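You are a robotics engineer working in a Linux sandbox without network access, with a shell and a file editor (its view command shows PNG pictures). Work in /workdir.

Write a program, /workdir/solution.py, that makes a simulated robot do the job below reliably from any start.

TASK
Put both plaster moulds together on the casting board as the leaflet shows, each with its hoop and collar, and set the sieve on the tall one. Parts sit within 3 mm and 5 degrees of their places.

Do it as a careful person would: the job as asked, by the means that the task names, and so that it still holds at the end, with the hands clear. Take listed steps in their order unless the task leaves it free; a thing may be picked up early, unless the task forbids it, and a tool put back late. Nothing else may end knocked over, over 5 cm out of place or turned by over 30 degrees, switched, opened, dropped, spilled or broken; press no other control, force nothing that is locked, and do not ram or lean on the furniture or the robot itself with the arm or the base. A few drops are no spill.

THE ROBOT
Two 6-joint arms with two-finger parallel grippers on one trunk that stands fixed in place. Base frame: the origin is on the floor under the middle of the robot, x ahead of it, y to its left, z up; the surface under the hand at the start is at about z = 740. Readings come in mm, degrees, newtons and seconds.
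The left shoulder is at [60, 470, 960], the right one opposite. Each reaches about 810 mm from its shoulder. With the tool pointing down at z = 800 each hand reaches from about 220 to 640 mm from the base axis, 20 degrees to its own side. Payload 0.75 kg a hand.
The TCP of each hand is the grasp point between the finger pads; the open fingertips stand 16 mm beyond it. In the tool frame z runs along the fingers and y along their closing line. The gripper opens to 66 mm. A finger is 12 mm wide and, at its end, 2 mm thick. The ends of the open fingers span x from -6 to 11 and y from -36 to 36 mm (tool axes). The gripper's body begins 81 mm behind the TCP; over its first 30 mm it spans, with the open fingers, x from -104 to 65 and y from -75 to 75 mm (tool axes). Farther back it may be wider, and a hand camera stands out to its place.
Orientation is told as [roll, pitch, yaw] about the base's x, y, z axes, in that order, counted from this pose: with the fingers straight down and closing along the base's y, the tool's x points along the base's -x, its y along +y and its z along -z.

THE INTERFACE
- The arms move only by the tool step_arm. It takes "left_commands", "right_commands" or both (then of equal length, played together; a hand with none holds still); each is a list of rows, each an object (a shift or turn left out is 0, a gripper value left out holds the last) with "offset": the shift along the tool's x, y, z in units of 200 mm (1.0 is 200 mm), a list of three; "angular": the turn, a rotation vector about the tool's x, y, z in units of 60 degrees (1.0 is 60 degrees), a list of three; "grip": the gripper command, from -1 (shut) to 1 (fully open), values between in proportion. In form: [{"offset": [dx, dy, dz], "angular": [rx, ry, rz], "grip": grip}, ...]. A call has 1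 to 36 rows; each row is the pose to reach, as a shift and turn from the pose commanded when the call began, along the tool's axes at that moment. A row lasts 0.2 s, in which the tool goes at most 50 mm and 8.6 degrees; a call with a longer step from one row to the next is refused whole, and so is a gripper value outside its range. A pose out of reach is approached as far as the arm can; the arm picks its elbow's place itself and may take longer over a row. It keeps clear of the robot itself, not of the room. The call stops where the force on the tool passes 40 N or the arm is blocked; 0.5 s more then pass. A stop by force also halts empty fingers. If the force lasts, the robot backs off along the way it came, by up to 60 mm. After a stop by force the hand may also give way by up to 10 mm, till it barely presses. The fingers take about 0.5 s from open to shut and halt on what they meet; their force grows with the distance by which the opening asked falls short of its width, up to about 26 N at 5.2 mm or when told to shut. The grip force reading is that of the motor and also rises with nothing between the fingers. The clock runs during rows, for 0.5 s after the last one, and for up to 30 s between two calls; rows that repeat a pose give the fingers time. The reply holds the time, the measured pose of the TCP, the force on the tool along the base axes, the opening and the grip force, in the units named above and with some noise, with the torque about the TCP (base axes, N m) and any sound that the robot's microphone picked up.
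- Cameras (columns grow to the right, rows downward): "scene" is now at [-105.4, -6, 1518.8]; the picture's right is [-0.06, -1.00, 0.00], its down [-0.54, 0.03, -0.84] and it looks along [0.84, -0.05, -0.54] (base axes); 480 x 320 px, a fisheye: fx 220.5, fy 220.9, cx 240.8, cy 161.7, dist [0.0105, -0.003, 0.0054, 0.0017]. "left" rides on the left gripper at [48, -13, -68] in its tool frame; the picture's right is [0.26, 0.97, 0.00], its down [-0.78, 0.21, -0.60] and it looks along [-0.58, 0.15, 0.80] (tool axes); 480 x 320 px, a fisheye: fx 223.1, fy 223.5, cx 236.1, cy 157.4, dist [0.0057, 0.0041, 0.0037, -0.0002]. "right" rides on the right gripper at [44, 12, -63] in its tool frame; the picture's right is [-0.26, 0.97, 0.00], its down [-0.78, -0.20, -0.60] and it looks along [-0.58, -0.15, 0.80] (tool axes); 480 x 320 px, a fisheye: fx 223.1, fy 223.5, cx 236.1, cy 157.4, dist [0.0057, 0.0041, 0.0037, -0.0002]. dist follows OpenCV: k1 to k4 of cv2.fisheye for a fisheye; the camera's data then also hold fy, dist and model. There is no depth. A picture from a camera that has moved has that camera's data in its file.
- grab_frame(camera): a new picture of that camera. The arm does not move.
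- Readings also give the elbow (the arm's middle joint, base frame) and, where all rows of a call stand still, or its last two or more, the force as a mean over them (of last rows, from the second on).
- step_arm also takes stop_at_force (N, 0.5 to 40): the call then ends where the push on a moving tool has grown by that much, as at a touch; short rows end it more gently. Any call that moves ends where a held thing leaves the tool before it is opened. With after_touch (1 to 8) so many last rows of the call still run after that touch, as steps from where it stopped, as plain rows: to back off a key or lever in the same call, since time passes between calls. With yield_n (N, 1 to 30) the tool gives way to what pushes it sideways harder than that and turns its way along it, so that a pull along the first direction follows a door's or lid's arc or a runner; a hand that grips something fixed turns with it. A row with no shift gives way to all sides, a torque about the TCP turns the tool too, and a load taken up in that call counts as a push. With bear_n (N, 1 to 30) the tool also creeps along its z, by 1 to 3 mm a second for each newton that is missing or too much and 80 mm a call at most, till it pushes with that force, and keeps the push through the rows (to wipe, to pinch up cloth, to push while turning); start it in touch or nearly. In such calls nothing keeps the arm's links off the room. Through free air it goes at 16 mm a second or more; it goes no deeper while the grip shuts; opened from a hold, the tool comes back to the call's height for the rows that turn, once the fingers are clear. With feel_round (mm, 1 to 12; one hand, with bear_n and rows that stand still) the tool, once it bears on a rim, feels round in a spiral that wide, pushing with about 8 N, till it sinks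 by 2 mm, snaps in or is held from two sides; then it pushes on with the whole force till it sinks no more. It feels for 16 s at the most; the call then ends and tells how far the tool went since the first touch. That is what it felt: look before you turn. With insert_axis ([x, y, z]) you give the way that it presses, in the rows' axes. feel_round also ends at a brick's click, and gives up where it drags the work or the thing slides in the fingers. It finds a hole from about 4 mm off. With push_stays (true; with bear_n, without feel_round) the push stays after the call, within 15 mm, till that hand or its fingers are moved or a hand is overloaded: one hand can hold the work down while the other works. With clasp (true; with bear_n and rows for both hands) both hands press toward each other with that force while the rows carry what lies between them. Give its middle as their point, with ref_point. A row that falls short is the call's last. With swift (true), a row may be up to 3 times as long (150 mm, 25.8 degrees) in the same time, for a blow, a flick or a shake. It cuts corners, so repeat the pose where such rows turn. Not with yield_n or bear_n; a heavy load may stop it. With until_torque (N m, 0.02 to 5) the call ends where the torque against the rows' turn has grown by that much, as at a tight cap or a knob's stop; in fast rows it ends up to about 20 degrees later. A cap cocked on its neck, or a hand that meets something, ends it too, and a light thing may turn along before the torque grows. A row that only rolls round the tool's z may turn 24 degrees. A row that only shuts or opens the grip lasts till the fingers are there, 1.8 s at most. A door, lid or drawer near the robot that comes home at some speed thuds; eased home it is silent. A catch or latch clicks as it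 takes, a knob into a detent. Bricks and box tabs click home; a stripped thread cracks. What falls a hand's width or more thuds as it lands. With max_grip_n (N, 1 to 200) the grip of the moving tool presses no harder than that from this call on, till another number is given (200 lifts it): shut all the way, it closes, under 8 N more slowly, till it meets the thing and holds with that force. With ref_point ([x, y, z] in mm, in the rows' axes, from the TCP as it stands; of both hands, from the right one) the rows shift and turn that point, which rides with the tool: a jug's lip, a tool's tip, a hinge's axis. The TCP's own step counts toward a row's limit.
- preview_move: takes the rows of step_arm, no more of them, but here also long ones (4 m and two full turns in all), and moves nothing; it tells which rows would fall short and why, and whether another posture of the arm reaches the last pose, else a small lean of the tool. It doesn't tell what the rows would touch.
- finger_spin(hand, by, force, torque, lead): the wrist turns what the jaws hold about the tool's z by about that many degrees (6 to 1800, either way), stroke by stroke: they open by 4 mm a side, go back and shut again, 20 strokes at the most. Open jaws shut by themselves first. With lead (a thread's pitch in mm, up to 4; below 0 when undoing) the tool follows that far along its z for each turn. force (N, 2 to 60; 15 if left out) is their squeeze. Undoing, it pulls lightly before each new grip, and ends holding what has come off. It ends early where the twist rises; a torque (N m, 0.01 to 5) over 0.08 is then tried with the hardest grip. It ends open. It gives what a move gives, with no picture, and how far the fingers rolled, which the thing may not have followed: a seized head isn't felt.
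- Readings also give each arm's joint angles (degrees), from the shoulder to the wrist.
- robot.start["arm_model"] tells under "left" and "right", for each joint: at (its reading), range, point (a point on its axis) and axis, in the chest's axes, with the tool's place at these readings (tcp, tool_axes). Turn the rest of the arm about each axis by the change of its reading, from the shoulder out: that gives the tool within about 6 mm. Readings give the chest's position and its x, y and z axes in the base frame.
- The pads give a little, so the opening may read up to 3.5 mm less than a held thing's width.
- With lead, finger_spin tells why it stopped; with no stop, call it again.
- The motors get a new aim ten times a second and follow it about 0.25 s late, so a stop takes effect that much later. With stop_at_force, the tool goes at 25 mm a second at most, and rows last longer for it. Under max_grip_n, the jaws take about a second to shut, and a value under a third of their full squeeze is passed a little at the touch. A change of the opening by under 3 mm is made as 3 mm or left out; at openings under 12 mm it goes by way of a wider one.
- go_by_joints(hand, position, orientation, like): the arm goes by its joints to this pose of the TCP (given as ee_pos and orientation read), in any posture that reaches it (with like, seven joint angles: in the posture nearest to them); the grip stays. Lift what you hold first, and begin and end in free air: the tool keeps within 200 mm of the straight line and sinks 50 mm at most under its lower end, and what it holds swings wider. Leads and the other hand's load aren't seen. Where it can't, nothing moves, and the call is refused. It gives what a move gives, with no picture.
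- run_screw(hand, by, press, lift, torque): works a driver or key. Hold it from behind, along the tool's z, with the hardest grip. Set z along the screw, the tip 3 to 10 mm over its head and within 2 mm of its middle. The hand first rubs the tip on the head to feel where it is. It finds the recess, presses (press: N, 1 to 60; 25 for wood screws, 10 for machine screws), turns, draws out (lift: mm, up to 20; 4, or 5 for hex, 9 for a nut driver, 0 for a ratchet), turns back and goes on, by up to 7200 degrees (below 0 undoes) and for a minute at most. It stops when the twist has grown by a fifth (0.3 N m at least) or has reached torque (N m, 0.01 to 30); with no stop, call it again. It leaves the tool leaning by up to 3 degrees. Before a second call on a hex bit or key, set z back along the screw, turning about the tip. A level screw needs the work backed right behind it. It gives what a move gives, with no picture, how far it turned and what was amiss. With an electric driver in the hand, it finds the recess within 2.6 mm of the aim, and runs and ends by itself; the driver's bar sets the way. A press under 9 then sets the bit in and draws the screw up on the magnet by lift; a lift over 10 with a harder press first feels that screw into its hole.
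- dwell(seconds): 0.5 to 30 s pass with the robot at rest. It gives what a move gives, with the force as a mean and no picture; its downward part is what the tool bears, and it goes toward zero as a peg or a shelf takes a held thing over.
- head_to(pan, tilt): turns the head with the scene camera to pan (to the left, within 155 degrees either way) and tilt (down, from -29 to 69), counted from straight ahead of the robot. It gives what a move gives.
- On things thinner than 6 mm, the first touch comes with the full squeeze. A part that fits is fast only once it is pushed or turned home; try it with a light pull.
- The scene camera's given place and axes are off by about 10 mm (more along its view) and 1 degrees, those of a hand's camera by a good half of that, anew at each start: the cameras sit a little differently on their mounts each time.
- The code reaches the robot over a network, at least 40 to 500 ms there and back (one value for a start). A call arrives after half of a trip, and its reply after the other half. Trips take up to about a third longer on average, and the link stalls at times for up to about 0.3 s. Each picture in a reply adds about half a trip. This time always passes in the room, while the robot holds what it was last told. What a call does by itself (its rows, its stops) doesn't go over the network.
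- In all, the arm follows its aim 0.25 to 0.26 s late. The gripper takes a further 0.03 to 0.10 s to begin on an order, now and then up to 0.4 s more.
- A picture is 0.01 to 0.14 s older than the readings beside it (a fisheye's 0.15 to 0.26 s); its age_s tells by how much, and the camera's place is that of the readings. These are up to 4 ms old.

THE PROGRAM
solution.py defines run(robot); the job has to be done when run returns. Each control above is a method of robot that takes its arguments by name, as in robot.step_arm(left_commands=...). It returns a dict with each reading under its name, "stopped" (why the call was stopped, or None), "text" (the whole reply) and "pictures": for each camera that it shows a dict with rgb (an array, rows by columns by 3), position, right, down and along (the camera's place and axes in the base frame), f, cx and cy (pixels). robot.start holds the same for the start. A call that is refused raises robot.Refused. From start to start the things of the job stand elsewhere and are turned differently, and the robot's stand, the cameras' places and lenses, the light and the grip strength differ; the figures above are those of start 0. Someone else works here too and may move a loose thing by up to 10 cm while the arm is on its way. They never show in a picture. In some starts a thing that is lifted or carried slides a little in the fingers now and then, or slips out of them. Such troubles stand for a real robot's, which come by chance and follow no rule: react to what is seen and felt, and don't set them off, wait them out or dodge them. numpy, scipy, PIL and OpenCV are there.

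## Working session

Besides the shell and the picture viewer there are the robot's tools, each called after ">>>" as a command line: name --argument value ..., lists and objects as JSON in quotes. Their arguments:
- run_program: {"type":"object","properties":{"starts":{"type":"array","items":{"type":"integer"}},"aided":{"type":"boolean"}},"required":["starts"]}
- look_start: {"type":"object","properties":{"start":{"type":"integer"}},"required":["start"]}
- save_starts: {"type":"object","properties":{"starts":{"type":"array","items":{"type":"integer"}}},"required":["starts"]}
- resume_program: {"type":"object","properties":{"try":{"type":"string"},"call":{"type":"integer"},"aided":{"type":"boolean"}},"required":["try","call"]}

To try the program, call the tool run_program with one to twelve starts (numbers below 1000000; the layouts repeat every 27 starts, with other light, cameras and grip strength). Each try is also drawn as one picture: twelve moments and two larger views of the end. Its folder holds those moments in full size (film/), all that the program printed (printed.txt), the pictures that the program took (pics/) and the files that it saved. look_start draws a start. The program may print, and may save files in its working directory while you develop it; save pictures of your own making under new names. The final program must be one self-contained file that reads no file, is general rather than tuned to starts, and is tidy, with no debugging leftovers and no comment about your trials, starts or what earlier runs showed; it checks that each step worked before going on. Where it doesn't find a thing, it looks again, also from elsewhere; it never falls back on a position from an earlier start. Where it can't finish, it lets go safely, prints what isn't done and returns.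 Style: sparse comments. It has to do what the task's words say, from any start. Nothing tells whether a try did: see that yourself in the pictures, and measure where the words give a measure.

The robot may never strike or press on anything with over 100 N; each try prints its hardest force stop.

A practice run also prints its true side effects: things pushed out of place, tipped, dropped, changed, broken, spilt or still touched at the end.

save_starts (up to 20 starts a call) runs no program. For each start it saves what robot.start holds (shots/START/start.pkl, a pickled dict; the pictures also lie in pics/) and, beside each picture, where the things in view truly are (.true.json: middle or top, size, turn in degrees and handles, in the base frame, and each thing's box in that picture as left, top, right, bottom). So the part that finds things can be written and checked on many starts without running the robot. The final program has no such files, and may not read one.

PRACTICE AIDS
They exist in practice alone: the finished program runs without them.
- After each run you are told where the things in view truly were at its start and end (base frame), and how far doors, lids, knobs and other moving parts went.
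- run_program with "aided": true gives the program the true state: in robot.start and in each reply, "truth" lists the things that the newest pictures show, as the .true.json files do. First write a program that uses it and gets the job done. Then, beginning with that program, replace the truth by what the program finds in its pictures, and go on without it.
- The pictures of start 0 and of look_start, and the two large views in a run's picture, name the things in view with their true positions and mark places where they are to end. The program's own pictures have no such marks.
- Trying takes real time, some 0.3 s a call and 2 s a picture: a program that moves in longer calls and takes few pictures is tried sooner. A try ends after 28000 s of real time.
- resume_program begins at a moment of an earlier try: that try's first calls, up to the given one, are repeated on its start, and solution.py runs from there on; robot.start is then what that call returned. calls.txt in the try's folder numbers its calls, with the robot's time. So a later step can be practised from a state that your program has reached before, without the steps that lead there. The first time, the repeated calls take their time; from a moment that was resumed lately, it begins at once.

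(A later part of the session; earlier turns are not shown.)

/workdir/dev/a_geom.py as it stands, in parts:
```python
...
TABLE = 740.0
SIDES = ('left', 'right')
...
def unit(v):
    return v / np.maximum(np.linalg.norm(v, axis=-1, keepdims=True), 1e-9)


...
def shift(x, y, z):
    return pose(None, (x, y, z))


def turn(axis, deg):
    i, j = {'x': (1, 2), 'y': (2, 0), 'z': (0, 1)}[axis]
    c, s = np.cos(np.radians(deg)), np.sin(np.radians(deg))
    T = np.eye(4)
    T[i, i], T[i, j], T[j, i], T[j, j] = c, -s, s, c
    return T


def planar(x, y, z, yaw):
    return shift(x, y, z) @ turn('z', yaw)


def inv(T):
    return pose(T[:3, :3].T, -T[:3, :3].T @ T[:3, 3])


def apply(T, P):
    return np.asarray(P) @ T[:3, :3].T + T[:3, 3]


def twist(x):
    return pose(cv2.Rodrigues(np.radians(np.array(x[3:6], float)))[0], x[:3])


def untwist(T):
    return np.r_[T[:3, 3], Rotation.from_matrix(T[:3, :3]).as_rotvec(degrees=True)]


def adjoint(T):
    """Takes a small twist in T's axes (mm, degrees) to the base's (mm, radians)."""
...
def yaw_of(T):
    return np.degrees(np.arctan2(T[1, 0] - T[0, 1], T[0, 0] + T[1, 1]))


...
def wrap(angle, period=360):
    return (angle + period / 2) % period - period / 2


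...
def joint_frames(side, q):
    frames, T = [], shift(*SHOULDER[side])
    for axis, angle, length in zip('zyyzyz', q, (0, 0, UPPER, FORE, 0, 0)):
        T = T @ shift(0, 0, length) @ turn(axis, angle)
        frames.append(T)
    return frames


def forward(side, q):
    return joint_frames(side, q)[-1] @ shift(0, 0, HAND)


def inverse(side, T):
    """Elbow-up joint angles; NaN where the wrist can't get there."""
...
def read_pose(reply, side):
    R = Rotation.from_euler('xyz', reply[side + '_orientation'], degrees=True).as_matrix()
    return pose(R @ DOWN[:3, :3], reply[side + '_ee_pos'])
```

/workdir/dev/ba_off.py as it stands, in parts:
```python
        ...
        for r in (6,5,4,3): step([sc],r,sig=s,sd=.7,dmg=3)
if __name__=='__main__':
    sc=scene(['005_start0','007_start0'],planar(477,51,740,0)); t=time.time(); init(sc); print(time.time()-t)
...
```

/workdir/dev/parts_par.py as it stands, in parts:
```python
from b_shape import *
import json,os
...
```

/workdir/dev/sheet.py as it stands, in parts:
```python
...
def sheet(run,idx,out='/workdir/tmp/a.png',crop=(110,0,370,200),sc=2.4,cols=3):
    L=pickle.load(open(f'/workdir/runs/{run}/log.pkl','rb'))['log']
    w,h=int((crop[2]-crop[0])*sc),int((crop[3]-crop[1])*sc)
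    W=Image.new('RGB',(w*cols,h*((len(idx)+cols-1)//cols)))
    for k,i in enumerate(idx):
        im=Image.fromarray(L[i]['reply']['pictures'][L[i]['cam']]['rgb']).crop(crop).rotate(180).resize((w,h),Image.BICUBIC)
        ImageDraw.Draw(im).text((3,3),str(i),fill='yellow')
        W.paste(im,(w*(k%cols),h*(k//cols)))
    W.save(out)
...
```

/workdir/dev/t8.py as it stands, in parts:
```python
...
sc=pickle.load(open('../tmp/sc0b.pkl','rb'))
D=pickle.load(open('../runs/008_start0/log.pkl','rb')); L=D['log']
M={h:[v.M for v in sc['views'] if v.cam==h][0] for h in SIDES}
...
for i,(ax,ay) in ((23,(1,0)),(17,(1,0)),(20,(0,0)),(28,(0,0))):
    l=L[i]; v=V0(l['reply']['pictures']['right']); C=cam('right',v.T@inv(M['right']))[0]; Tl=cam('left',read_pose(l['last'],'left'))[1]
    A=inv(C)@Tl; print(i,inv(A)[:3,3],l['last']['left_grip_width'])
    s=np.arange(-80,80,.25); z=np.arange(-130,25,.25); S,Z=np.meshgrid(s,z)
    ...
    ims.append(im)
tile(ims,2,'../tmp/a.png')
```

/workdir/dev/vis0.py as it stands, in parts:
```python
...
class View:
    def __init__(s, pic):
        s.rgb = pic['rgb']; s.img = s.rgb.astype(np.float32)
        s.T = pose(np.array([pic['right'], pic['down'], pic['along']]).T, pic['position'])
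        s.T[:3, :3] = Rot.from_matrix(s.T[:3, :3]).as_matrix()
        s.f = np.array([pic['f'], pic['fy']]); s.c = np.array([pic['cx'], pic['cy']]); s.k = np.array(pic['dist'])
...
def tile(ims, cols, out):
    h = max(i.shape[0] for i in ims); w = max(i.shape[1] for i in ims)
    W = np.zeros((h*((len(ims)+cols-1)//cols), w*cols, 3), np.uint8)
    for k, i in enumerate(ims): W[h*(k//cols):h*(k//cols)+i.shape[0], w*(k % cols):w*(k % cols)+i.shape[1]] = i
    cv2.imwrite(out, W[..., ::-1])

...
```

```bash
cd /workdir/dev
cp b_shape.py b_shape_old.py; sed -i 's/from b_shape import/from b_shape_old import/' parts_par.py
cat > b_shape.py <<'E'
from a_geom import *


# ------------------------------------------------------------------ shapes

def along(a, b, pitch):
    n = max(int(np.linalg.norm(np.subtract(b, a)) / pitch + .5), 1)
    return a + (np.arange(n)[:, None] + .5) / n * np.subtract(b, a)


class Shape:
    """A profile (r, z, and 0 where the corner shows no edge) turned through +-span about z, with
    boxes (two corners and a fillet), which a bore may pass through, and further lines."""

    def __init__(self, profile=(), span=180, boxes=(), bore=0, lines=(), pitch=3.0):
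        self.profile = np.array([(*p, 1)[:3] for p in profile], float).reshape(-1, 3)
        self.boxes = np.array(boxes, float).reshape(-1, 7)
        self.span, self.bore, self.pitch = np.radians(span), bore, pitch
        corners, lines, sharp, rounded, walls = self.profile[:, :2], list(lines), [], [], []
        for r, z in corners[self.profile[:, 2] > 0]:
            for a in along([-self.span], [self.span], pitch / r)[:, 0]:
                sharp.append([r * np.cos(a), r * np.sin(a), z, -np.sin(a), np.cos(a), 0])
        for a in (-self.span, self.span) if span < 180 else ():
            cut = np.c_[np.outer(corners[:, 0], [np.cos(a), np.sin(a)]), corners[:, 1]]
            lines += zip(np.roll(cut, 1, 0), cut)
        for a, b in lines:
            sharp += [[*p, *unit(np.subtract(b, a))] for p in along(a, b, pitch)]
        for box in self.boxes:
            middle, half = (box[:3] + box[3:6]) / 2, (box[3:6] - box[:3]) / 2 - box[6]
            for i, j, k in np.ndindex(2, 2, 3):
                way, one, two = np.roll(np.eye(3), k, 0) * [[1], [2 * i - 1], [2 * j - 1]]
                ends = middle + half * (one + two + [-way, way])
                rounded += [[*p, *way, *one, *two, box[6]] for p in along(*ends, pitch)]
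        for a, b in zip(np.roll(corners, 1, 0), corners):
            if b[1] > a[1] and not (bore and a[0] > .7 * bore):
                walls += [[*p, *(b - a)] for p in along(a, b, pitch)]
        self.sharp, self.rounded, self.walls = (np.reshape(a, (-1, n)) for a, n in ((sharp, 6), (rounded, 13), (walls, 4)))
        self.points = np.vstack([self.sharp[:, :3], self.rounded[:, :3]])
        self.low, self.high = self.points.min(0), self.points.max(0)
        self.middle = (self.low + self.high) / 2
        self.radius = np.linalg.norm(self.points - self.middle, axis=1).max() + 2
        section = np.zeros((480, 400), np.uint8)
        if len(corners):
            outline = np.where(corners * [1, 0] + [0, 1] > .01, corners, -2)
            cv2.fillPoly(section, [np.round((outline + [0, 2]) * 64).astype(np.int32)], 1, shift=4)
        self.section = cv2.erode(section, np.ones((5, 5), np.uint8)) > 0
        grid = np.stack(np.meshgrid(*[np.arange(a + 1.5, b, 3.0) for a, b in zip(self.low, self.high)]), -1).reshape(-1, 3)
        self.solid = np.random.default_rng(0).permutation(grid[self.inside(grid)])

    def edges(self, eye):
        """Edge points, their directions, and which of them show as edges from eye."""
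        P, D, shown = [self.sharp[:, :3]], [self.sharp[:, 3:]], [np.ones(len(self.sharp), bool)]
        core, way, one, two, fillet = np.split(self.rounded, [3, 6, 9, 12], 1)
        a, b = (((eye - core) * face).sum(1, keepdims=True) for face in (one, two))
        P.append(core + fillet * unit(np.where(a * b < 0, abs(b) * one + abs(a) * two, one + two)))
        D.append(way)
        shown.append(((a * b < 0) | (a > 0) & (fillet < 1.5))[:, 0])
        r, z, dr, dz = self.walls.T
        c = (dz * r + dr * (eye[2] - z)) / (dz * np.hypot(eye[0], eye[1]) + 1e-9)
        for sign in (-1, 1):
            a = wrap(np.arctan2(eye[1], eye[0]) + sign * np.arccos(np.clip(c, -1, 1)), 2 * np.pi)
            P.append(np.c_[r * np.cos(a), r * np.sin(a), z])
            D.append(unit(np.c_[dr * np.cos(a), dr * np.sin(a), dz]))
            shown.append((abs(c) < 1) & (abs(a) <= self.span))
        return np.vstack(P), np.vstack(D), np.concatenate(shown)

    def inside(self, X):
        x, y, z = X[..., 0], X[..., 1], X[..., 2]
        r = np.sqrt(x * x + y * y)
        hit = np.zeros(r.shape, bool)
        for box in self.boxes:
            low, high = box[:3] + .35 + .3 * box[6], box[3:6] - .35 - .3 * box[6]
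            hit |= (x > low[0]) & (x < high[0]) & (y > low[1]) & (y < high[1]) & (z > low[2]) & (z < high[2])
        hit &= r >= self.bore
        if len(self.profile):
            turned = self.section[np.clip(z * 4 + 8.5, 0, 479).astype(int), np.clip(r * 4 + .5, 0, 399).astype(int)]
            if self.span < 3:
                turned &= x * np.sin(self.span) - abs(y) * np.cos(self.span) > .35
            hit |= turned
        return hit

    def hides(self, P, eye):
        """Which of the points lie behind this shape as seen from eye (both in its own axes)."""
        ray, length = unit(eye - P), np.linalg.norm(eye - P, axis=1)
        ends = (np.stack([self.low - 2, self.high + 2])[:, None] - P) / np.where(abs(ray) < 1e-6, 1e-6, ray)
        enter, leave = np.maximum(ends.min(0).max(1), .9), np.minimum(ends.max(0).min(1), length)
        hidden, k = np.zeros(len(P), bool), np.flatnonzero(enter < leave)
        t = enter[k, None] + (leave - enter)[k, None] * np.linspace(0, 1, 30) ** 1.5
        hidden[k] = self.inside((P[k, None] + ray[k, None] * t[..., None]).astype(np.float32)).any(1)
        return hidden
E
cat > c_par.py <<'E'
from b_shape import *
import json,os
def foot(p, ribs):
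    a, b, H, zs, zf, rb, cb, hb, rr, cr, hr = [p[k] for k in 'a b H zs zf rb cb hb rr cr hr'.split()]
    prof = [(0, 0, 0), (rr+cr+.6, 0, 0), (rr+cr+.6, zs, 0), (rr+cr, zs), (rr, zs-hr), (rr, zf), (rb, zf), (rb, H-hb), (rb-cb, H), (0, H, 0)]
    L = [apply(turn('z',an),[(rb+3, y, z),(rr-2, y, z)]) for an in ribs for y, z in ((-p['rw'], zf), (p['rw'], zf))]
    return Shape(prof, boxes=[(-a, -b, p['z0'], a, b, zs,0)], bore=rr+cr, lines=L)
def quarter(p):
    prof = [(p['rb'], p['z0']), (p['R'], p['z0']), (p['R'], p['zs']), (p['r'], p['zs']), (p['r'], p['zc'], 0), (p['rt'], p['H']), (p['rc']+p['cc'], p['H']), (p['rc'], p['H']-p['hc']), (p['rc'], p['zb']), (p['rn'], p['zb']), (p['rm'], p['zn'],0),(p['rm2'],80,0)]
    prof += [(p['r%d' % i], z, 0) for i, z in enumerate((72, 62, 53, 43, 34, 26))] + [(p['rb'], p['zk'])]
    return Shape(prof, span=45, pitch=2.5)
def half(p):
    prof = [(p['rb'], p['z0']), (p['R'], p['z0']), (p['R'], p['zs']), (p['r'], p['zs']), (p['r'], p['zc'], 0), (p['rt'], p['H']), (p['rc']+p['cc'], p['H']), (p['rc'], p['H']-p['hc']), (p['rc'], p['zb']), (p['rn'], p['zb'])]
    prof += [(p['r%d' % i], z, 0) for i, z in enumerate((45, 36, 29, 24))] + [(p['rk'], p['zk']),(p['rb'], p['zk'])]
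    return Shape(prof, span=90, pitch=2.5)
def hoop(p):
    prof = [(p['ri'], 0), (p['ro'], 0), (p['ro'], p['H']), (p['ri'], p['H'])]
    return Shape(prof, boxes=[(p['ro']-1, -p['w'], p['z0'], p['L'], p['w'], p['z1'],p['f']), (-p['L'], -p['w'], p['z0'], 1-p['ro'], p['w'], p['z1'],p['f'])])
def collar(p):
    prof = [(p['ri'], 0), (p['rs'], 0), (p['rs'], p['zs'], 0), (p['R'], p['zs']), (p['R'], p['H']-p['hR']), (p['R']-p['cR'], p['H']), (p['rc']+p['cc'], p['H']), (p['rc'], p['H']-p['hc']), (p['rc'], p['zb']), (p['rj'], p['zb'])]
    return Shape(prof)
def sieve(p):
    prof = [(0, 0, 0), (p['rs'], 0), (p['rs'], p['zs'], 0), (p['R'], p['zs']), (p['R'], p['H']), (p['ri'], p['H']), (p['ri'], p['zb']), (p['rm'], p['zb']), (p['rm'], p['zm'],0), (0, p['zm'], 0)]
    return Shape(prof)
def board(p):
    B=[(-p['a'],-p['b'],0,p['a'],p['b'],p['H'],p['f'])]; w=p['w']
    for c,dx,dy,lx,ly in ((p['yv'],p['v'],p['v'],p['lv'],p['lv']),(p['ye'],p['ex'],p['ey'],p['lx'],p['ly'])):
        for s in (-1,1):
            B+=[(s*dx-w,c-ly,p['z0'],s*dx+w,c+ly,p['z1'],p['g']),(-lx,c+s*dy-w,p['z0'],lx,c+s*dy+w,p['z1'],p['g'])]
    return Shape(boxes=B,pitch=4)
def fingers(p):
    L=[]
    for s in (-1,1):
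        a=np.array([p['x0'],s*p['y0'],p['z']]); b=np.array([p['x1'],s*p['y1'],p['z']])
        L+=[(a,b),(a,(p['x2'],s*p['y2'],-30)),(b,(p['x3'],s*p['y3'],-20))]
    return Shape(lines=L,pitch=1.5)
PAR = json.load(open('/workdir/dev/par2.json'))
PAR['board']=dict(a=80,b=155,H=15,f=1,w=4,z0=14,z1=21,g=2,yv=71,ye=-81,v=64.5,lv=41.5,ex=48.5,ey=57.5,lx=30,ly=36.4)
PAR['quarter']['rm2']=15.5; PAR['half']['rk']=11
for k in ('rhoop','bhoop'): PAR[k].update(f=1.,w=6,z1=15.5)
PAR['vcollar'].update(H=30,hR=2,cR=2,rc=23.4,cc=2.1,hc=3,zb=23,rs=24.8)
PAR['fingers']=dict(x0=-3.5,y0=33.3,x1=6.5,y1=35,z=15.5,x2=-20,y2=36,x3=14.5,y3=51)
if os.path.exists('/workdir/dev/par3.json'):
    for k,v in json.load(open('/workdir/dev/par3.json')).items(): PAR[k].update({a:b for a,b in v.items() if a in PAR[k]})
BUILD = dict(board=board,fingers=fingers,vfoot=lambda p: foot(p, (45, 135, 225, 315)), efoot=lambda p: foot(p, (0, 180)), quarter=quarter, half=half, rhoop=hoop, bhoop=hoop, vcollar=collar, ecollar=collar, sieve=sieve)
SHAPES={k:BUILD[k](PAR[k]) for k in PAR}
KIND = {'vase mould foot': 'vfoot', 'vase mould quarter': 'quarter', 'red hoop': 'rhoop', 'vase mould collar': 'vcollar', 'yellow slip sieve': 'sieve', 'egg cup mould foot': 'efoot', 'egg cup mould half': 'half', 'blue hoop': 'bhoop', 'egg cup mould collar': 'ecollar'}
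def true_pose(t):
    k = KIND[t['name']]; c = t['centre']; z = t['foot_top_z'][0]
    if k == 'quarter': return planar(c[0], c[1], z, t['yaw']-90) @ planar(-29.7, 0, 0, 0)
    if k == 'half': return planar(c[0], c[1], z, t['yaw']-90) @ planar(-18, 0, 0, 0)
    return planar(c[0], c[1], z, t['yaw'])

# z, then the x and y (from the pad) that a finger spans there
FINGER = np.array([(16, -4.5, 7, 0, 2), (0, -9.5, 10, 1, 9.5), (-20, -16.5, 14.5, 2, 18), (-40, -24, 20, 3, 25),
                   (-55, -28, 30, 4, 28), (-75, -22, 22, 4, 28)])


def finger_ring(z, width, sign):
    x0, x1, y0, y1 = (np.interp(-z, -FINGER[:, 0], column) for column in FINGER.T[1:])
    corners = np.array([(x, sign * (width / 2 + y), z) for x, y in ((x0, y0), (x1, y0), (x1, y1), (x0, y1))])
    return np.vstack([np.linspace(a, b, 4, endpoint=False) for a, b in zip(corners, np.roll(corners, 1, 0))])
E
cat > d_view.py <<'E'
from c_par import *


# ---------------------------------------------------------------- pictures

def camera_pose(picture):
    axes = np.array([picture['right'], picture['down'], picture['along']]).T
    return pose(Rotation.from_matrix(axes).as_matrix(), picture['position'])


class View:
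    """One fisheye picture. A hand's has the arm's joint readings, and its own small error in them."""

    def __init__(self, name, picture, mount=None, width=None):
        self.name, self.width = name, width
        self.rgb = picture['rgb'].astype(np.float32)
        self.focus = np.array([picture['f'], picture['fy']])
        self.centre = np.array([picture['cx'], picture['cy']])
        self.dist = np.r_[np.array(picture['dist'])[::-1], 1]
        self.size = np.array(self.rgb.shape[1::-1])
        self.mount, self.play = camera_pose(picture), np.zeros(6)
        if name in SIDES:
            self.joints, self.mount = inverse(name, self.mount @ inv(mount)), mount
        self.mask_fingers(None)
        self.oriented = None

    def project(self, X):
        rho = np.maximum(np.hypot(X[..., 0], X[..., 1]), 1e-9)
        theta = np.arctan2(rho, X[..., 2])
        return X[..., :2] * (theta * np.polyval(self.dist, theta * theta) / rho)[..., None] * self.focus + self.centre

    def pixels(self, uv):
        return np.clip(uv[..., 1] + .5, 0, self.size[1] - 1).astype(int), np.clip(uv[..., 0] + .5, 0, self.size[0] - 1).astype(int)

    def mask_fingers(self, tool):
        """Sets which pixels count; tool is the hand's pose in the camera's axes."""
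        clear = np.zeros(self.size[::-1], np.uint8)
        cv2.circle(clear, tuple(self.centre.astype(int).tolist()), int(1.05 * self.focus[0]), 1, -1)
        for sign in (-1, 1) if tool is not None else ():
            rings = [self.project(apply(tool, finger_ring(z, self.width, sign))) for z in np.arange(16, -76, -6.5)]
            for pair in zip(rings, rings[1:]):
                cv2.fillConvexPoly(clear, cv2.convexHull(np.vstack(pair).astype(np.int32)), 0)
        self.clear = cv2.erode(clear, np.ones((7, 7), np.uint8), borderValue=0) > 0

    def edge_maps(self):
        """Edge strength for each of 12 directions."""
        if self.oriented is None:
            smooth = cv2.GaussianBlur(self.rgb, (0, 0), 1.0)
            gx, gy = cv2.Sobel(smooth, -1, 1, 0) / 8, cv2.Sobel(smooth, -1, 0, 1) / 8
            a, b, c = (gx * gx).sum(2), (gx * gy).sum(2), (gy * gy).sum(2)
            angle, strength = .5 * np.arctan2(2 * b, a - c), np.sqrt(a + c)
            strength /= strength + 15
            self.oriented = np.stack([255 * strength * np.cos(angle - k * np.pi / 12) ** 8 for k in range(12)]).astype(np.uint8)
        return self.oriented

    def outline(self, shape, T, others=(), masked=True):
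        """The visible edge points of a shape at T (camera axes): own coordinates, pixels, normals, spacing."""
        eye = inv(T)[:3, 3]
        P, D, shown = shape.edges(eye)
        index = np.flatnonzero(shown)
        if masked:
            index = index[self.clear[self.pixels(self.project(apply(T, P[index])))]]
        for other, U in [(shape, T), *others]:
            middle = apply(U, other.middle)
            if (np.linalg.norm(np.cross(unit(apply(T, P[index])), middle), axis=1) < other.radius).any():
                A = inv(U) @ T
                index = index[~other.hides(apply(A, P[index]), apply(A, eye))]
        uv = self.project(apply(T, P[index]))
        step = (self.project(apply(T, P[index] + .1 * D[index])) - uv) * 10 * shape.pitch
        return P[index], uv, unit(step[:, ::-1] * [1, -1]), np.linalg.norm(step, axis=1), index

    def nearest_edges(self, uv, normals, reach):
        """Offset along each normal to the best edge within reach, and its strength."""
        s, profile = np.arange(-reach - 1, reach + 1.01, .5), 0
        for k in (-1, 0, 1):
            at = (uv[:, None] + s[:, None] * normals[:, None] + k * normals[:, None, ::-1] * [-1, 1]).astype(np.float32)
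            profile = profile + cv2.remap(self.rgb, at[..., 0], at[..., 1], cv2.INTER_CUBIC, borderMode=cv2.BORDER_REPLICATE) / 3
        slope, s = np.linalg.norm(profile[:, 2:] - profile[:, :-2], axis=-1), s[1:-1]
        peak = (slope[:, 1:-1] >= slope[:, :-2]) & (slope[:, 1:-1] > slope[:, 2:])
        score = np.sqrt(slope[:, 1:-1]) * peak * np.exp(-.5 * (s[1:-1] / (.6 * reach)) ** 2)
        best = score.argmax(1) + 1
        a, b, c = (slope[np.arange(len(uv)), best + k] for k in (-1, 0, 1))
        return s[best] + .5 * np.clip(.5 * (a - c) / np.minimum(a - 2 * b + c, -1e-6), -1, 1), b * peak.any(1)


class Match:
    """A shape's edge points paired with the edges found beside them in a view."""

    def __init__(self, view, shape, T, reach, others=(), masked=True):
        self.view = view
        self.points, uv, self.normals, spacing, self.index = view.outline(shape, T, others, masked)
        offsets, strength = view.nearest_edges(uv, self.normals, reach) if len(uv) else np.zeros((2, 0))
        self.spots = uv + offsets[:, None] * self.normals
        share, sure = np.minimum(spacing / 3, 1), np.clip((strength - 5) / 30, 0, 1)
        self.weights = share * sure / (1 + (offsets / (.3 * reach)) ** 2) ** 1.5 * 2 / max(1, reach / 2) ** 2
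        self.seen = share.sum()
        self.agreed = (share * np.sqrt(sure) * np.exp(-.5 * (offsets / .7) ** 2)).sum()
        self.offsets, self.strength = offsets, strength

    def misfit(self, C, W):
        """Residuals in pixels with the camera at C and the shape at W, and their slopes for a twist of the shape."""
        X = apply(W, self.points)
        local = apply(inv(C), X)
        uv = self.view.project(local)
        slopes = np.stack([((self.view.project(local + .01 * e) - uv) * self.normals).sum(1) * 100 for e in C[:3, :3]], 1)
        return ((uv - self.spots) * self.normals).sum(1), np.c_[slopes, np.cross(X, slopes)]
E
cat > e_world.py <<'E'
from d_view import *


# ---------------------------------------------------------- the world model

# Spreads (mm, degrees) of an arm's joint offsets, its camera's mount and its base.
ARM_SPREAD = [1.2, 1, 1, 3, 3, 3, 5, 5, 14, .6, .6, .6, 4, 3, 1.5]
HEAD_SPREAD = [.01] * 6 + [10, 10, 22, 1, 1, 1] + [.01] * 3
PLAY = .08
STANDING = (6, 6, .3, .15, .15, 6)
FINE = (4, 3, 2, 2)
WIDE = (7, 6, 5, 4, 3, 2, 2)


class Thing:
    def __init__(self, world, kind, slot):
        self.world, self.kind, self.shape, self.slot = world, kind, SHAPES[kind], slot
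        self.known, self.holder = False, None

    def put(self, T, spread, holder=None):
        """Starts its estimate anew; T is in the base's axes, or in those of the hand that holds it."""
        self.known, self.holder = True, holder
        self.anchor = np.eye(4) if holder else shift(*apply(T, self.shape.middle))
        self.rest = inv(self.anchor) @ T
        self.world.restart(self.slot, spread)

    @property
    def pose(self):
        return self.anchor @ twist(self.world.state[self.slot]) @ self.rest


class World:
    """One Gaussian estimate of the arms' and cameras' errors and of the things' poses, fed by edges in pictures."""

    def __init__(self, kinds):
        self.slots = {name: 15 * i + np.arange(15) for i, name in enumerate((*SIDES, 'scene'))}
        self.things = [Thing(self, kind, 45 + 6 * i + np.arange(6)) for i, kind in enumerate(kinds)]
        spread = np.r_[ARM_SPREAD, ARM_SPREAD, HEAD_SPREAD, np.ones(6 * len(kinds))]
        self.state, self.mean, self.cov = np.zeros(len(spread)), np.zeros(len(spread)), np.diag(spread ** 2)
        self.posterior = self.cov

    def restart(self, slot, spread):
        self.state[slot] = self.mean[slot] = self.cov[slot] = self.cov[:, slot] = 0
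        self.cov[slot, slot] = np.square(spread)

    def tool(self, side, joints):
        errors = self.state[self.slots[side]]
        return shift(*errors[12:]) @ forward(side, joints + errors[:6])

    def joints_for(self, side, T):
        errors = self.state[self.slots[side]]
        return inverse(side, shift(*-errors[12:]) @ T) - errors[:6]

    def hand(self, view):
        return self.tool(view.name, view.joints + view.play) if view.name in SIDES else np.eye(4)

    def camera(self, view):
        return self.hand(view) @ view.mount @ twist(self.state[self.slots[view.name][6:12]])

    def camera_slopes(self, view):
        slopes = np.c_[np.zeros((6, 6)), adjoint(self.camera(view)), np.eye(6, 3)]
        if view.name in SIDES:
            errors = self.state[self.slots[view.name]]
            for i, F in enumerate(joint_frames(view.name, view.joints + view.play + errors[:6])):
                slopes[:, i] = adjoint(shift(*errors[12:]) @ F)[:, 5 if i in (0, 3, 5) else 4]
        return slopes

    def place(self, thing, view):
        return self.hand(view) @ thing.pose if thing.holder else thing.pose

    def mask(self, view):
        if view.name in SIDES:
            view.mask_fingers(inv(self.camera(view)) @ self.hand(view))

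    def blockers(self, view, but=None):
        back = inv(self.camera(view))
        return [(t.shape, back @ self.place(t, view)) for t in self.things
                if t.known and t is not but and t.holder in (None, view.name) and t.kind != 'fingers']

    def match(self, view, thing, reach, W=None):
        T = inv(self.camera(view)) @ (self.place(thing, view) if W is None else W)
        if thing.kind == 'fingers':
            return Match(view, thing.shape, T, reach, masked=False)
        return Match(view, thing.shape, T, reach, self.blockers(view, thing))

    def adjust(self, sightings, reaches=FINE, seeming=None):
        """Fits the estimate to sightings {view: things}. seeming {(view, thing): pose} tells where to
        pair edges first, for things that the estimate puts too far off."""
        prior, n = np.linalg.inv(self.cov), len(self.state)
        for k, reach in enumerate(reaches):
            first = seeming if seeming and k == 0 else {}
            matches = {view: [(t, self.match(view, t, reach, first.get((view, t)))) for t in things]
                       for view, things in sightings.items()}
            for _ in range(3 if first else 1):
                H, g, plays = prior.copy(), prior @ (self.state - self.mean), []
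                for view in matches:
                    A, b = self.normal_equations(view, matches[view])
                    K = np.linalg.inv(A[n:, n:] + np.eye(6) / PLAY ** 2)
                    pull = b[n:] + view.play / PLAY ** 2
                    H += A[:n, :n] - A[:n, n:] @ K @ A[n:, :n]
                    g += b[:n] - A[:n, n:] @ K @ pull
                    plays.append((view, K @ pull, K @ A[n:, :n]))
                self.posterior = np.linalg.inv(H)
                step = -self.posterior @ g
                self.state += step
                for view, own, coupled in plays:
                    view.play = view.play - own - coupled @ step

    def normal_equations(self, view, matches):
        n, C, slopes = len(self.state), self.camera(view), self.camera_slopes(view)
        A, b = np.zeros((n + 6, n + 6)), np.zeros(n + 6)
        for thing, match in matches:
            if match.seen < 8:
                continue
            residuals, rows = match.misfit(C, self.place(thing, view))
            camera = -rows @ slopes
            if thing.holder:
                camera[:, :6] = camera[:, 12:] = 0
            pivot = self.hand(view) if thing.holder else thing.anchor
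            J = np.c_[camera, rows @ adjoint(pivot @ shift(*self.state[thing.slot[:3]])), camera[:, :6]]
            columns = np.r_[self.slots[view.name], thing.slot, n + np.arange(6)]
            A[np.ix_(columns, columns)] += J.T @ (J * match.weights[:, None])
            b[columns] += J.T @ (match.weights * residuals)
        return A, b

    def commit(self):
        self.mean, self.cov = self.state.copy(), (self.posterior + self.posterior.T) / 2

    def revert(self):
        self.state = self.mean.copy()

    def refine(self, views, thing, W, spread, reaches=WIDE, pivot=None):
        """Fits one thing alone, the cameras staying as they are. Gives its pose and how well its edges agree."""
        pivot = shift(*apply(W, thing.shape.middle)) if pivot is None else pivot
        rest, x, stiffness = inv(pivot) @ W, np.zeros(6), np.diag(1 / np.square(spread, dtype=float))
        for reach in reaches:
            H, g = stiffness.copy(), stiffness @ x
            matches = [self.match(view, thing, reach, W) for view in views]
            for match in matches:
                residuals, rows = match.misfit(self.camera(match.view), W)
                J = rows @ adjoint(pivot @ shift(*x[:3]))
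                H += J.T @ (J * match.weights[:, None])
                g += J.T @ (match.weights * residuals)
            x -= np.linalg.solve(H, g)
            W = pivot @ twist(x) @ rest
        return W, sum(m.agreed for m in matches) / (sum(m.seen for m in matches) + 8)

    def edge_scores(self, views, thing, W, offsets):
        """How much edge lies under the thing's outline, for the pose W shifted by each of the offsets."""
        total, count = np.zeros(len(offsets)), np.full(len(offsets), 8.0)
        fingers = thing.kind == 'fingers'
        for view in views:
            back = inv(self.camera(view))
            P, _, normals, spacing, _ = view.outline(thing.shape, back @ W, () if fingers else self.blockers(view, thing), False)
            some = slice(None, None, 1 + len(P) // 150)
            direction = np.round(np.arctan2(normals[some, 1], normals[some, 0]) * 12 / np.pi).astype(int) % 12
            rows, columns = view.pixels(view.project(apply(back @ W, P[some]) + (offsets @ back[:3, :3].T)[:, None]))
            share = np.minimum(spacing[some] / 3, 1) * some.step * (view.clear[rows, columns] | fingers)
            total += (view.edge_maps()[direction, rows, columns] * share).sum(1) / 255
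            count += share.sum(1)
        return total / count

    def search(self, views, thing, poses, offsets):
        scores = np.array([self.edge_scores(views, thing, W, offsets) for W in poses])
        i, j = np.unravel_index(scores.argmax(), scores.shape)
        return shift(*offsets[j]) @ poses[i]


def lattice(*axes):
    """All points within +-reach at the given pitch, for (reach, pitch) on each axis."""
    ticks = [pitch * np.arange(-(reach // pitch), reach // pitch + 1) for reach, pitch in axes]
    return np.stack(np.meshgrid(*ticks, indexing='ij'), -1).reshape(-1, len(axes)).astype(float)
E
cat > off.py <<'E'
import pickle,sys,glob
from e_world import *
from vis0 import tile
np.set_printoptions(suppress=True,linewidth=220,precision=2)
def load(run):
    D=pickle.load(open(f'/workdir/runs/{run}/log.pkl','rb')); s=D['start']
    M={h:inv(read_pose(s,h))@camera_pose(s['pictures'][h]) for h in SIDES}; views=[]
    for i,l in enumerate(D['log']):
        h=l['cam']
        if run.startswith('005') and 30<=i<50: continue
        v=View(h,l['reply']['pictures'][h],M.get(h),l['last'][h+'_grip_width'] if h in SIDES else None); v.tag=l['tag']; v.id=f'{run}.{i}'; views.append(v)
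    TT={tuple(t['centre']):t for t in s['truth'] if t['name'] in KIND}
    return views,[(KIND[t['name']],true_pose(t)) for t in TT.values()]
def draw(w,v,s=2,crop=(0,0,480,320),things=None,extra=()):
    im=cv2.resize(v.rgb.astype(np.uint8),None,fx=s,fy=s,interpolation=cv2.INTER_CUBIC)
    cs,_=cv2.findContours(cv2.resize(v.clear.astype(np.uint8),None,fx=s,fy=s),cv2.RETR_LIST,cv2.CHAIN_APPROX_NONE); cv2.drawContours(im,cs,-1,(0,120,255),1)
    for t,W in [(t,None) for t in things or w.things if t.known and t.holder in (None,v.name)]+list(extra):
        m=w.match(v,t,2,W); uv=m.spots-m.offsets[:,None]*m.normals
        for u in (uv+.5)*s-.5: cv2.circle(im,(int(round(u[0]*8)),int(round(u[1]*8))),7,(0,255,0) if W is None else (255,0,255),-1,cv2.LINE_AA,3)
    im=im[crop[1]*s:crop[3]*s,crop[0]*s:crop[2]*s]
    im=np.ascontiguousarray(im if v.name=='scene' else im[::-1,::-1]); cv2.putText(im,getattr(v,'id',''),(3,14),0,.5,(255,255,0)); return im
def calibrate(w,views):
    board=w.things[0]; scene=views[0]
    W=w.search([scene],board,[planar(500,0,TABLE,a) for a in range(-12,13,4)],lattice((130,4),(160,4),(0,1)))
    W,q=w.refine([scene],board,W,(10,10,10,1,1,5),(3,2,2)); log=[q]
    board.put(planar(W[0,3],W[1,3],TABLE,yaw_of(W)),(25,25,.01,.01,.01,3)); seem={(scene,board):W}; S={scene:[board]}
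    for f,h in zip(w.things[1:3],SIDES):
        f.put(np.eye(4),(.2,.1,.2,.02,.02,.02),h); V=[v for v in views if v.name==h][:3]; v=V[0]
        T=w.hand(v); W=w.search([v],f,[T],lattice((16,1.5),(16,1.5),(42,3))@w.camera(v)[:3,:3].T)
        W,q=w.refine([v],f,W,(5,5,5,1,1,1)); log.append(q)
        w.adjust({v:[f]},FINE,{(v,f):W}); w.commit()
        for v in V:
            w.mask(v); B=board.pose
            W=w.search([v],board,[B@turn('z',a) for a in range(-12,13,3)],lattice((66,3),(66,3),(0,1)))
            W,q=w.refine([v],board,W,(20,20,20,4,4,4),(8,7,6,5,4,3,3,2)); log.append(q); seem[v,board]=W; S[v]=[board]
    w.adjust(S,(2,3,2,2),seem)
    for v in views: w.mask(v)
    print('q',np.array(log),'board',untwist(board.pose)[[0,1,5]],np.array([(lambda m:m.agreed/m.seen)(w.match(v,board,2)) for v in S]))
    return S
RUNS=['008_start0']+[f'009_start{i}' for i in (109,110,112,113,116,118,127,128)]
if __name__=='__main__':
    ims=[]
    for run in RUNS:
        views,truth=load(run); w=World(['board','fingers','fingers']+[k for k,_ in truth]); t=time.time(); calibrate(w,views)
        for h in SIDES: print('  ',w.state[w.slots[h]])
        ims+=[draw(w,views[i],1) for i in (1,9)]
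    print(time.time()-t); tile(ims[:16],4,'../tmp/a.png')
E
time python3 off.py
```

```text
q [0.73 0.54 0.86 0.78 0.9  0.56 0.57 0.47 0.61] board [485.74  40.76   0.08] [0.78 0.86 0.78 0.91 0.61 0.47 0.62]
   [ 0.94  0.22 -0.89 -2.31 -1.74  4.26  2.33  1.7  14.27 -0.3  -0.26  0.1  -0.51 -4.57 -0.43]
   [ -0.44   0.54  -2.33   0.21   1.48   6.02  -2.76  -2.62 -17.18   0.45   1.07  -0.14   0.83   5.34   1.19]
q [0.78 0.55 0.71 0.71 0.92 0.56 0.48 0.47 0.52] board [531.94  40.53  -0.26] [0.83 0.73 0.72 0.94 0.56 0.48 0.45]
   [ 0.52  0.16 -0.69 -2.07 -0.74 -4.7  -4.54  2.43  1.09  0.09  0.46 -0.19 -1.31 -2.8  -0.12]
   [-1.02  1.22 -3.12  3.42  2.17  4.41 -1.56 -0.03  6.17  0.69  1.3   0.72  0.37  3.78  0.75]
q [0.76 0.53 0.85 0.78 0.9  0.54 0.85 0.59 0.7 ] board [482.04  50.37   0.24] [0.81 0.85 0.79 0.91 0.84 0.63 0.82]
   [ 0.05  0.03 -0.15  2.43 -0.27  1.47 -6.22  3.03  8.84  0.07  0.53  0.12 -1.12 -2.64  0.11]
   [-0.41  0.19 -0.12 -1.7  -0.4  -3.23  7.04 -1.21  6.93 -0.16 -0.02 -0.33 -0.37  2.66  0.12]
q [0.74 0.55 0.67 0.66 0.86 0.56 0.67 0.58 0.86] board [537.38 -51.96   0.67] [0.81 0.68 0.67 0.87 0.68 0.71 0.87]
   [ 1.37  0.6  -1.83 -1.78  1.13  2.41 -5.55  3.16  0.01  0.23  0.19  0.31  1.57 -2.2  -0.44]
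   [ 0.67  0.35 -0.68 -4.7  -1.14  2.04  1.61  0.44  7.27 -0.66 -0.12  0.57 -1.21  2.52 -0.83]
q [0.72 0.53 0.67 0.57 0.66 0.52 0.53 0.48 0.82] board [582.6   -5.36   0.39] [0.77 0.71 0.61 0.72 0.62 0.5  0.83]
   [ 0.75  0.11 -0.52 -1.15 -0.82  0.88  2.92 -2.76  6.25  0.27  0.43  0.02 -0.25 -1.82 -0.5 ]
   [-2.19 -0.52  0.74  1.13  1.14  0.69  4.88 -4.51 11.84 -0.04 -0.28  0.21 -0.35  1.89  0.76]
q [0.74 0.58 0.71 0.44 0.89 0.54 0.68 0.65 0.63] board [581.31  58.7    0.97] [0.78 0.73 0.64 0.91 0.69 0.67 0.67]
   [  1.48  -0.51   0.41   0.25   1.14  -2.26   0.89  -1.84 -10.06   0.16  -0.32   0.07   1.     0.19   0.53]
   [ 0.69  0.75 -1.13 -1.2  -2.37 -2.45 -6.69  1.71  4.14  0.05 -0.29  0.3  -2.85  0.1  -0.81]
q [0.66 0.54 0.84 0.69 0.87 0.43 0.71 0.47 0.52] board [480.82  -2.24   0.1 ] [0.76 0.85 0.7  0.87 0.71 0.44 0.56]
   [ 0.78 -0.02 -0.1  -0.27 -0.06 -5.29 -2.09  4.18  5.89 -0.28  0.36 -0.41 -0.47 -2.1   0.2 ]
   [ 0.11  0.04 -0.5   0.68  1.35  0.95  2.42  4.22  4.71  0.3   0.11 -0.35  0.97  2.74  1.77]
q [0.74 0.55 0.86 0.64 0.86 0.56 0.86 0.78 0.89] board [478.07 -53.89  -0.33] [0.8  0.84 0.63 0.85 0.83 0.8  0.89]
   [-1.   -0.24  0.57  3.23 -2.16 -3.78 -5.64 -1.51 -0.55  0.16  0.18  0.09 -3.19  0.9   0.48]
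   [-1.91 -0.51 -0.25  2.66  2.08 -0.32 -0.93 -2.66  5.43 -0.41 -0.22  0.06  2.06 -0.98 -0.85]
q [0.74 0.56 0.84 0.63 0.87 0.54 0.69 0.52 0.46] board [489.36 -52.73   0.77] [0.79 0.83 0.61 0.83 0.7  0.53 0.44]
   [ 0.43 -0.25  1.01  1.51 -2.34  1.54 -0.36  1.58  5.17 -0.35 -0.1  -0.45  0.02 -1.87  0.83]
   [-0.76  1.18 -1.65  2.18 -0.24  2.04  2.82  2.94  9.3   0.05  0.48  0.32 -0.11  2.01  1.91]
2.663607358932495
real	0m26.095s
user	0m29.447s
sys	0m0.742s
```

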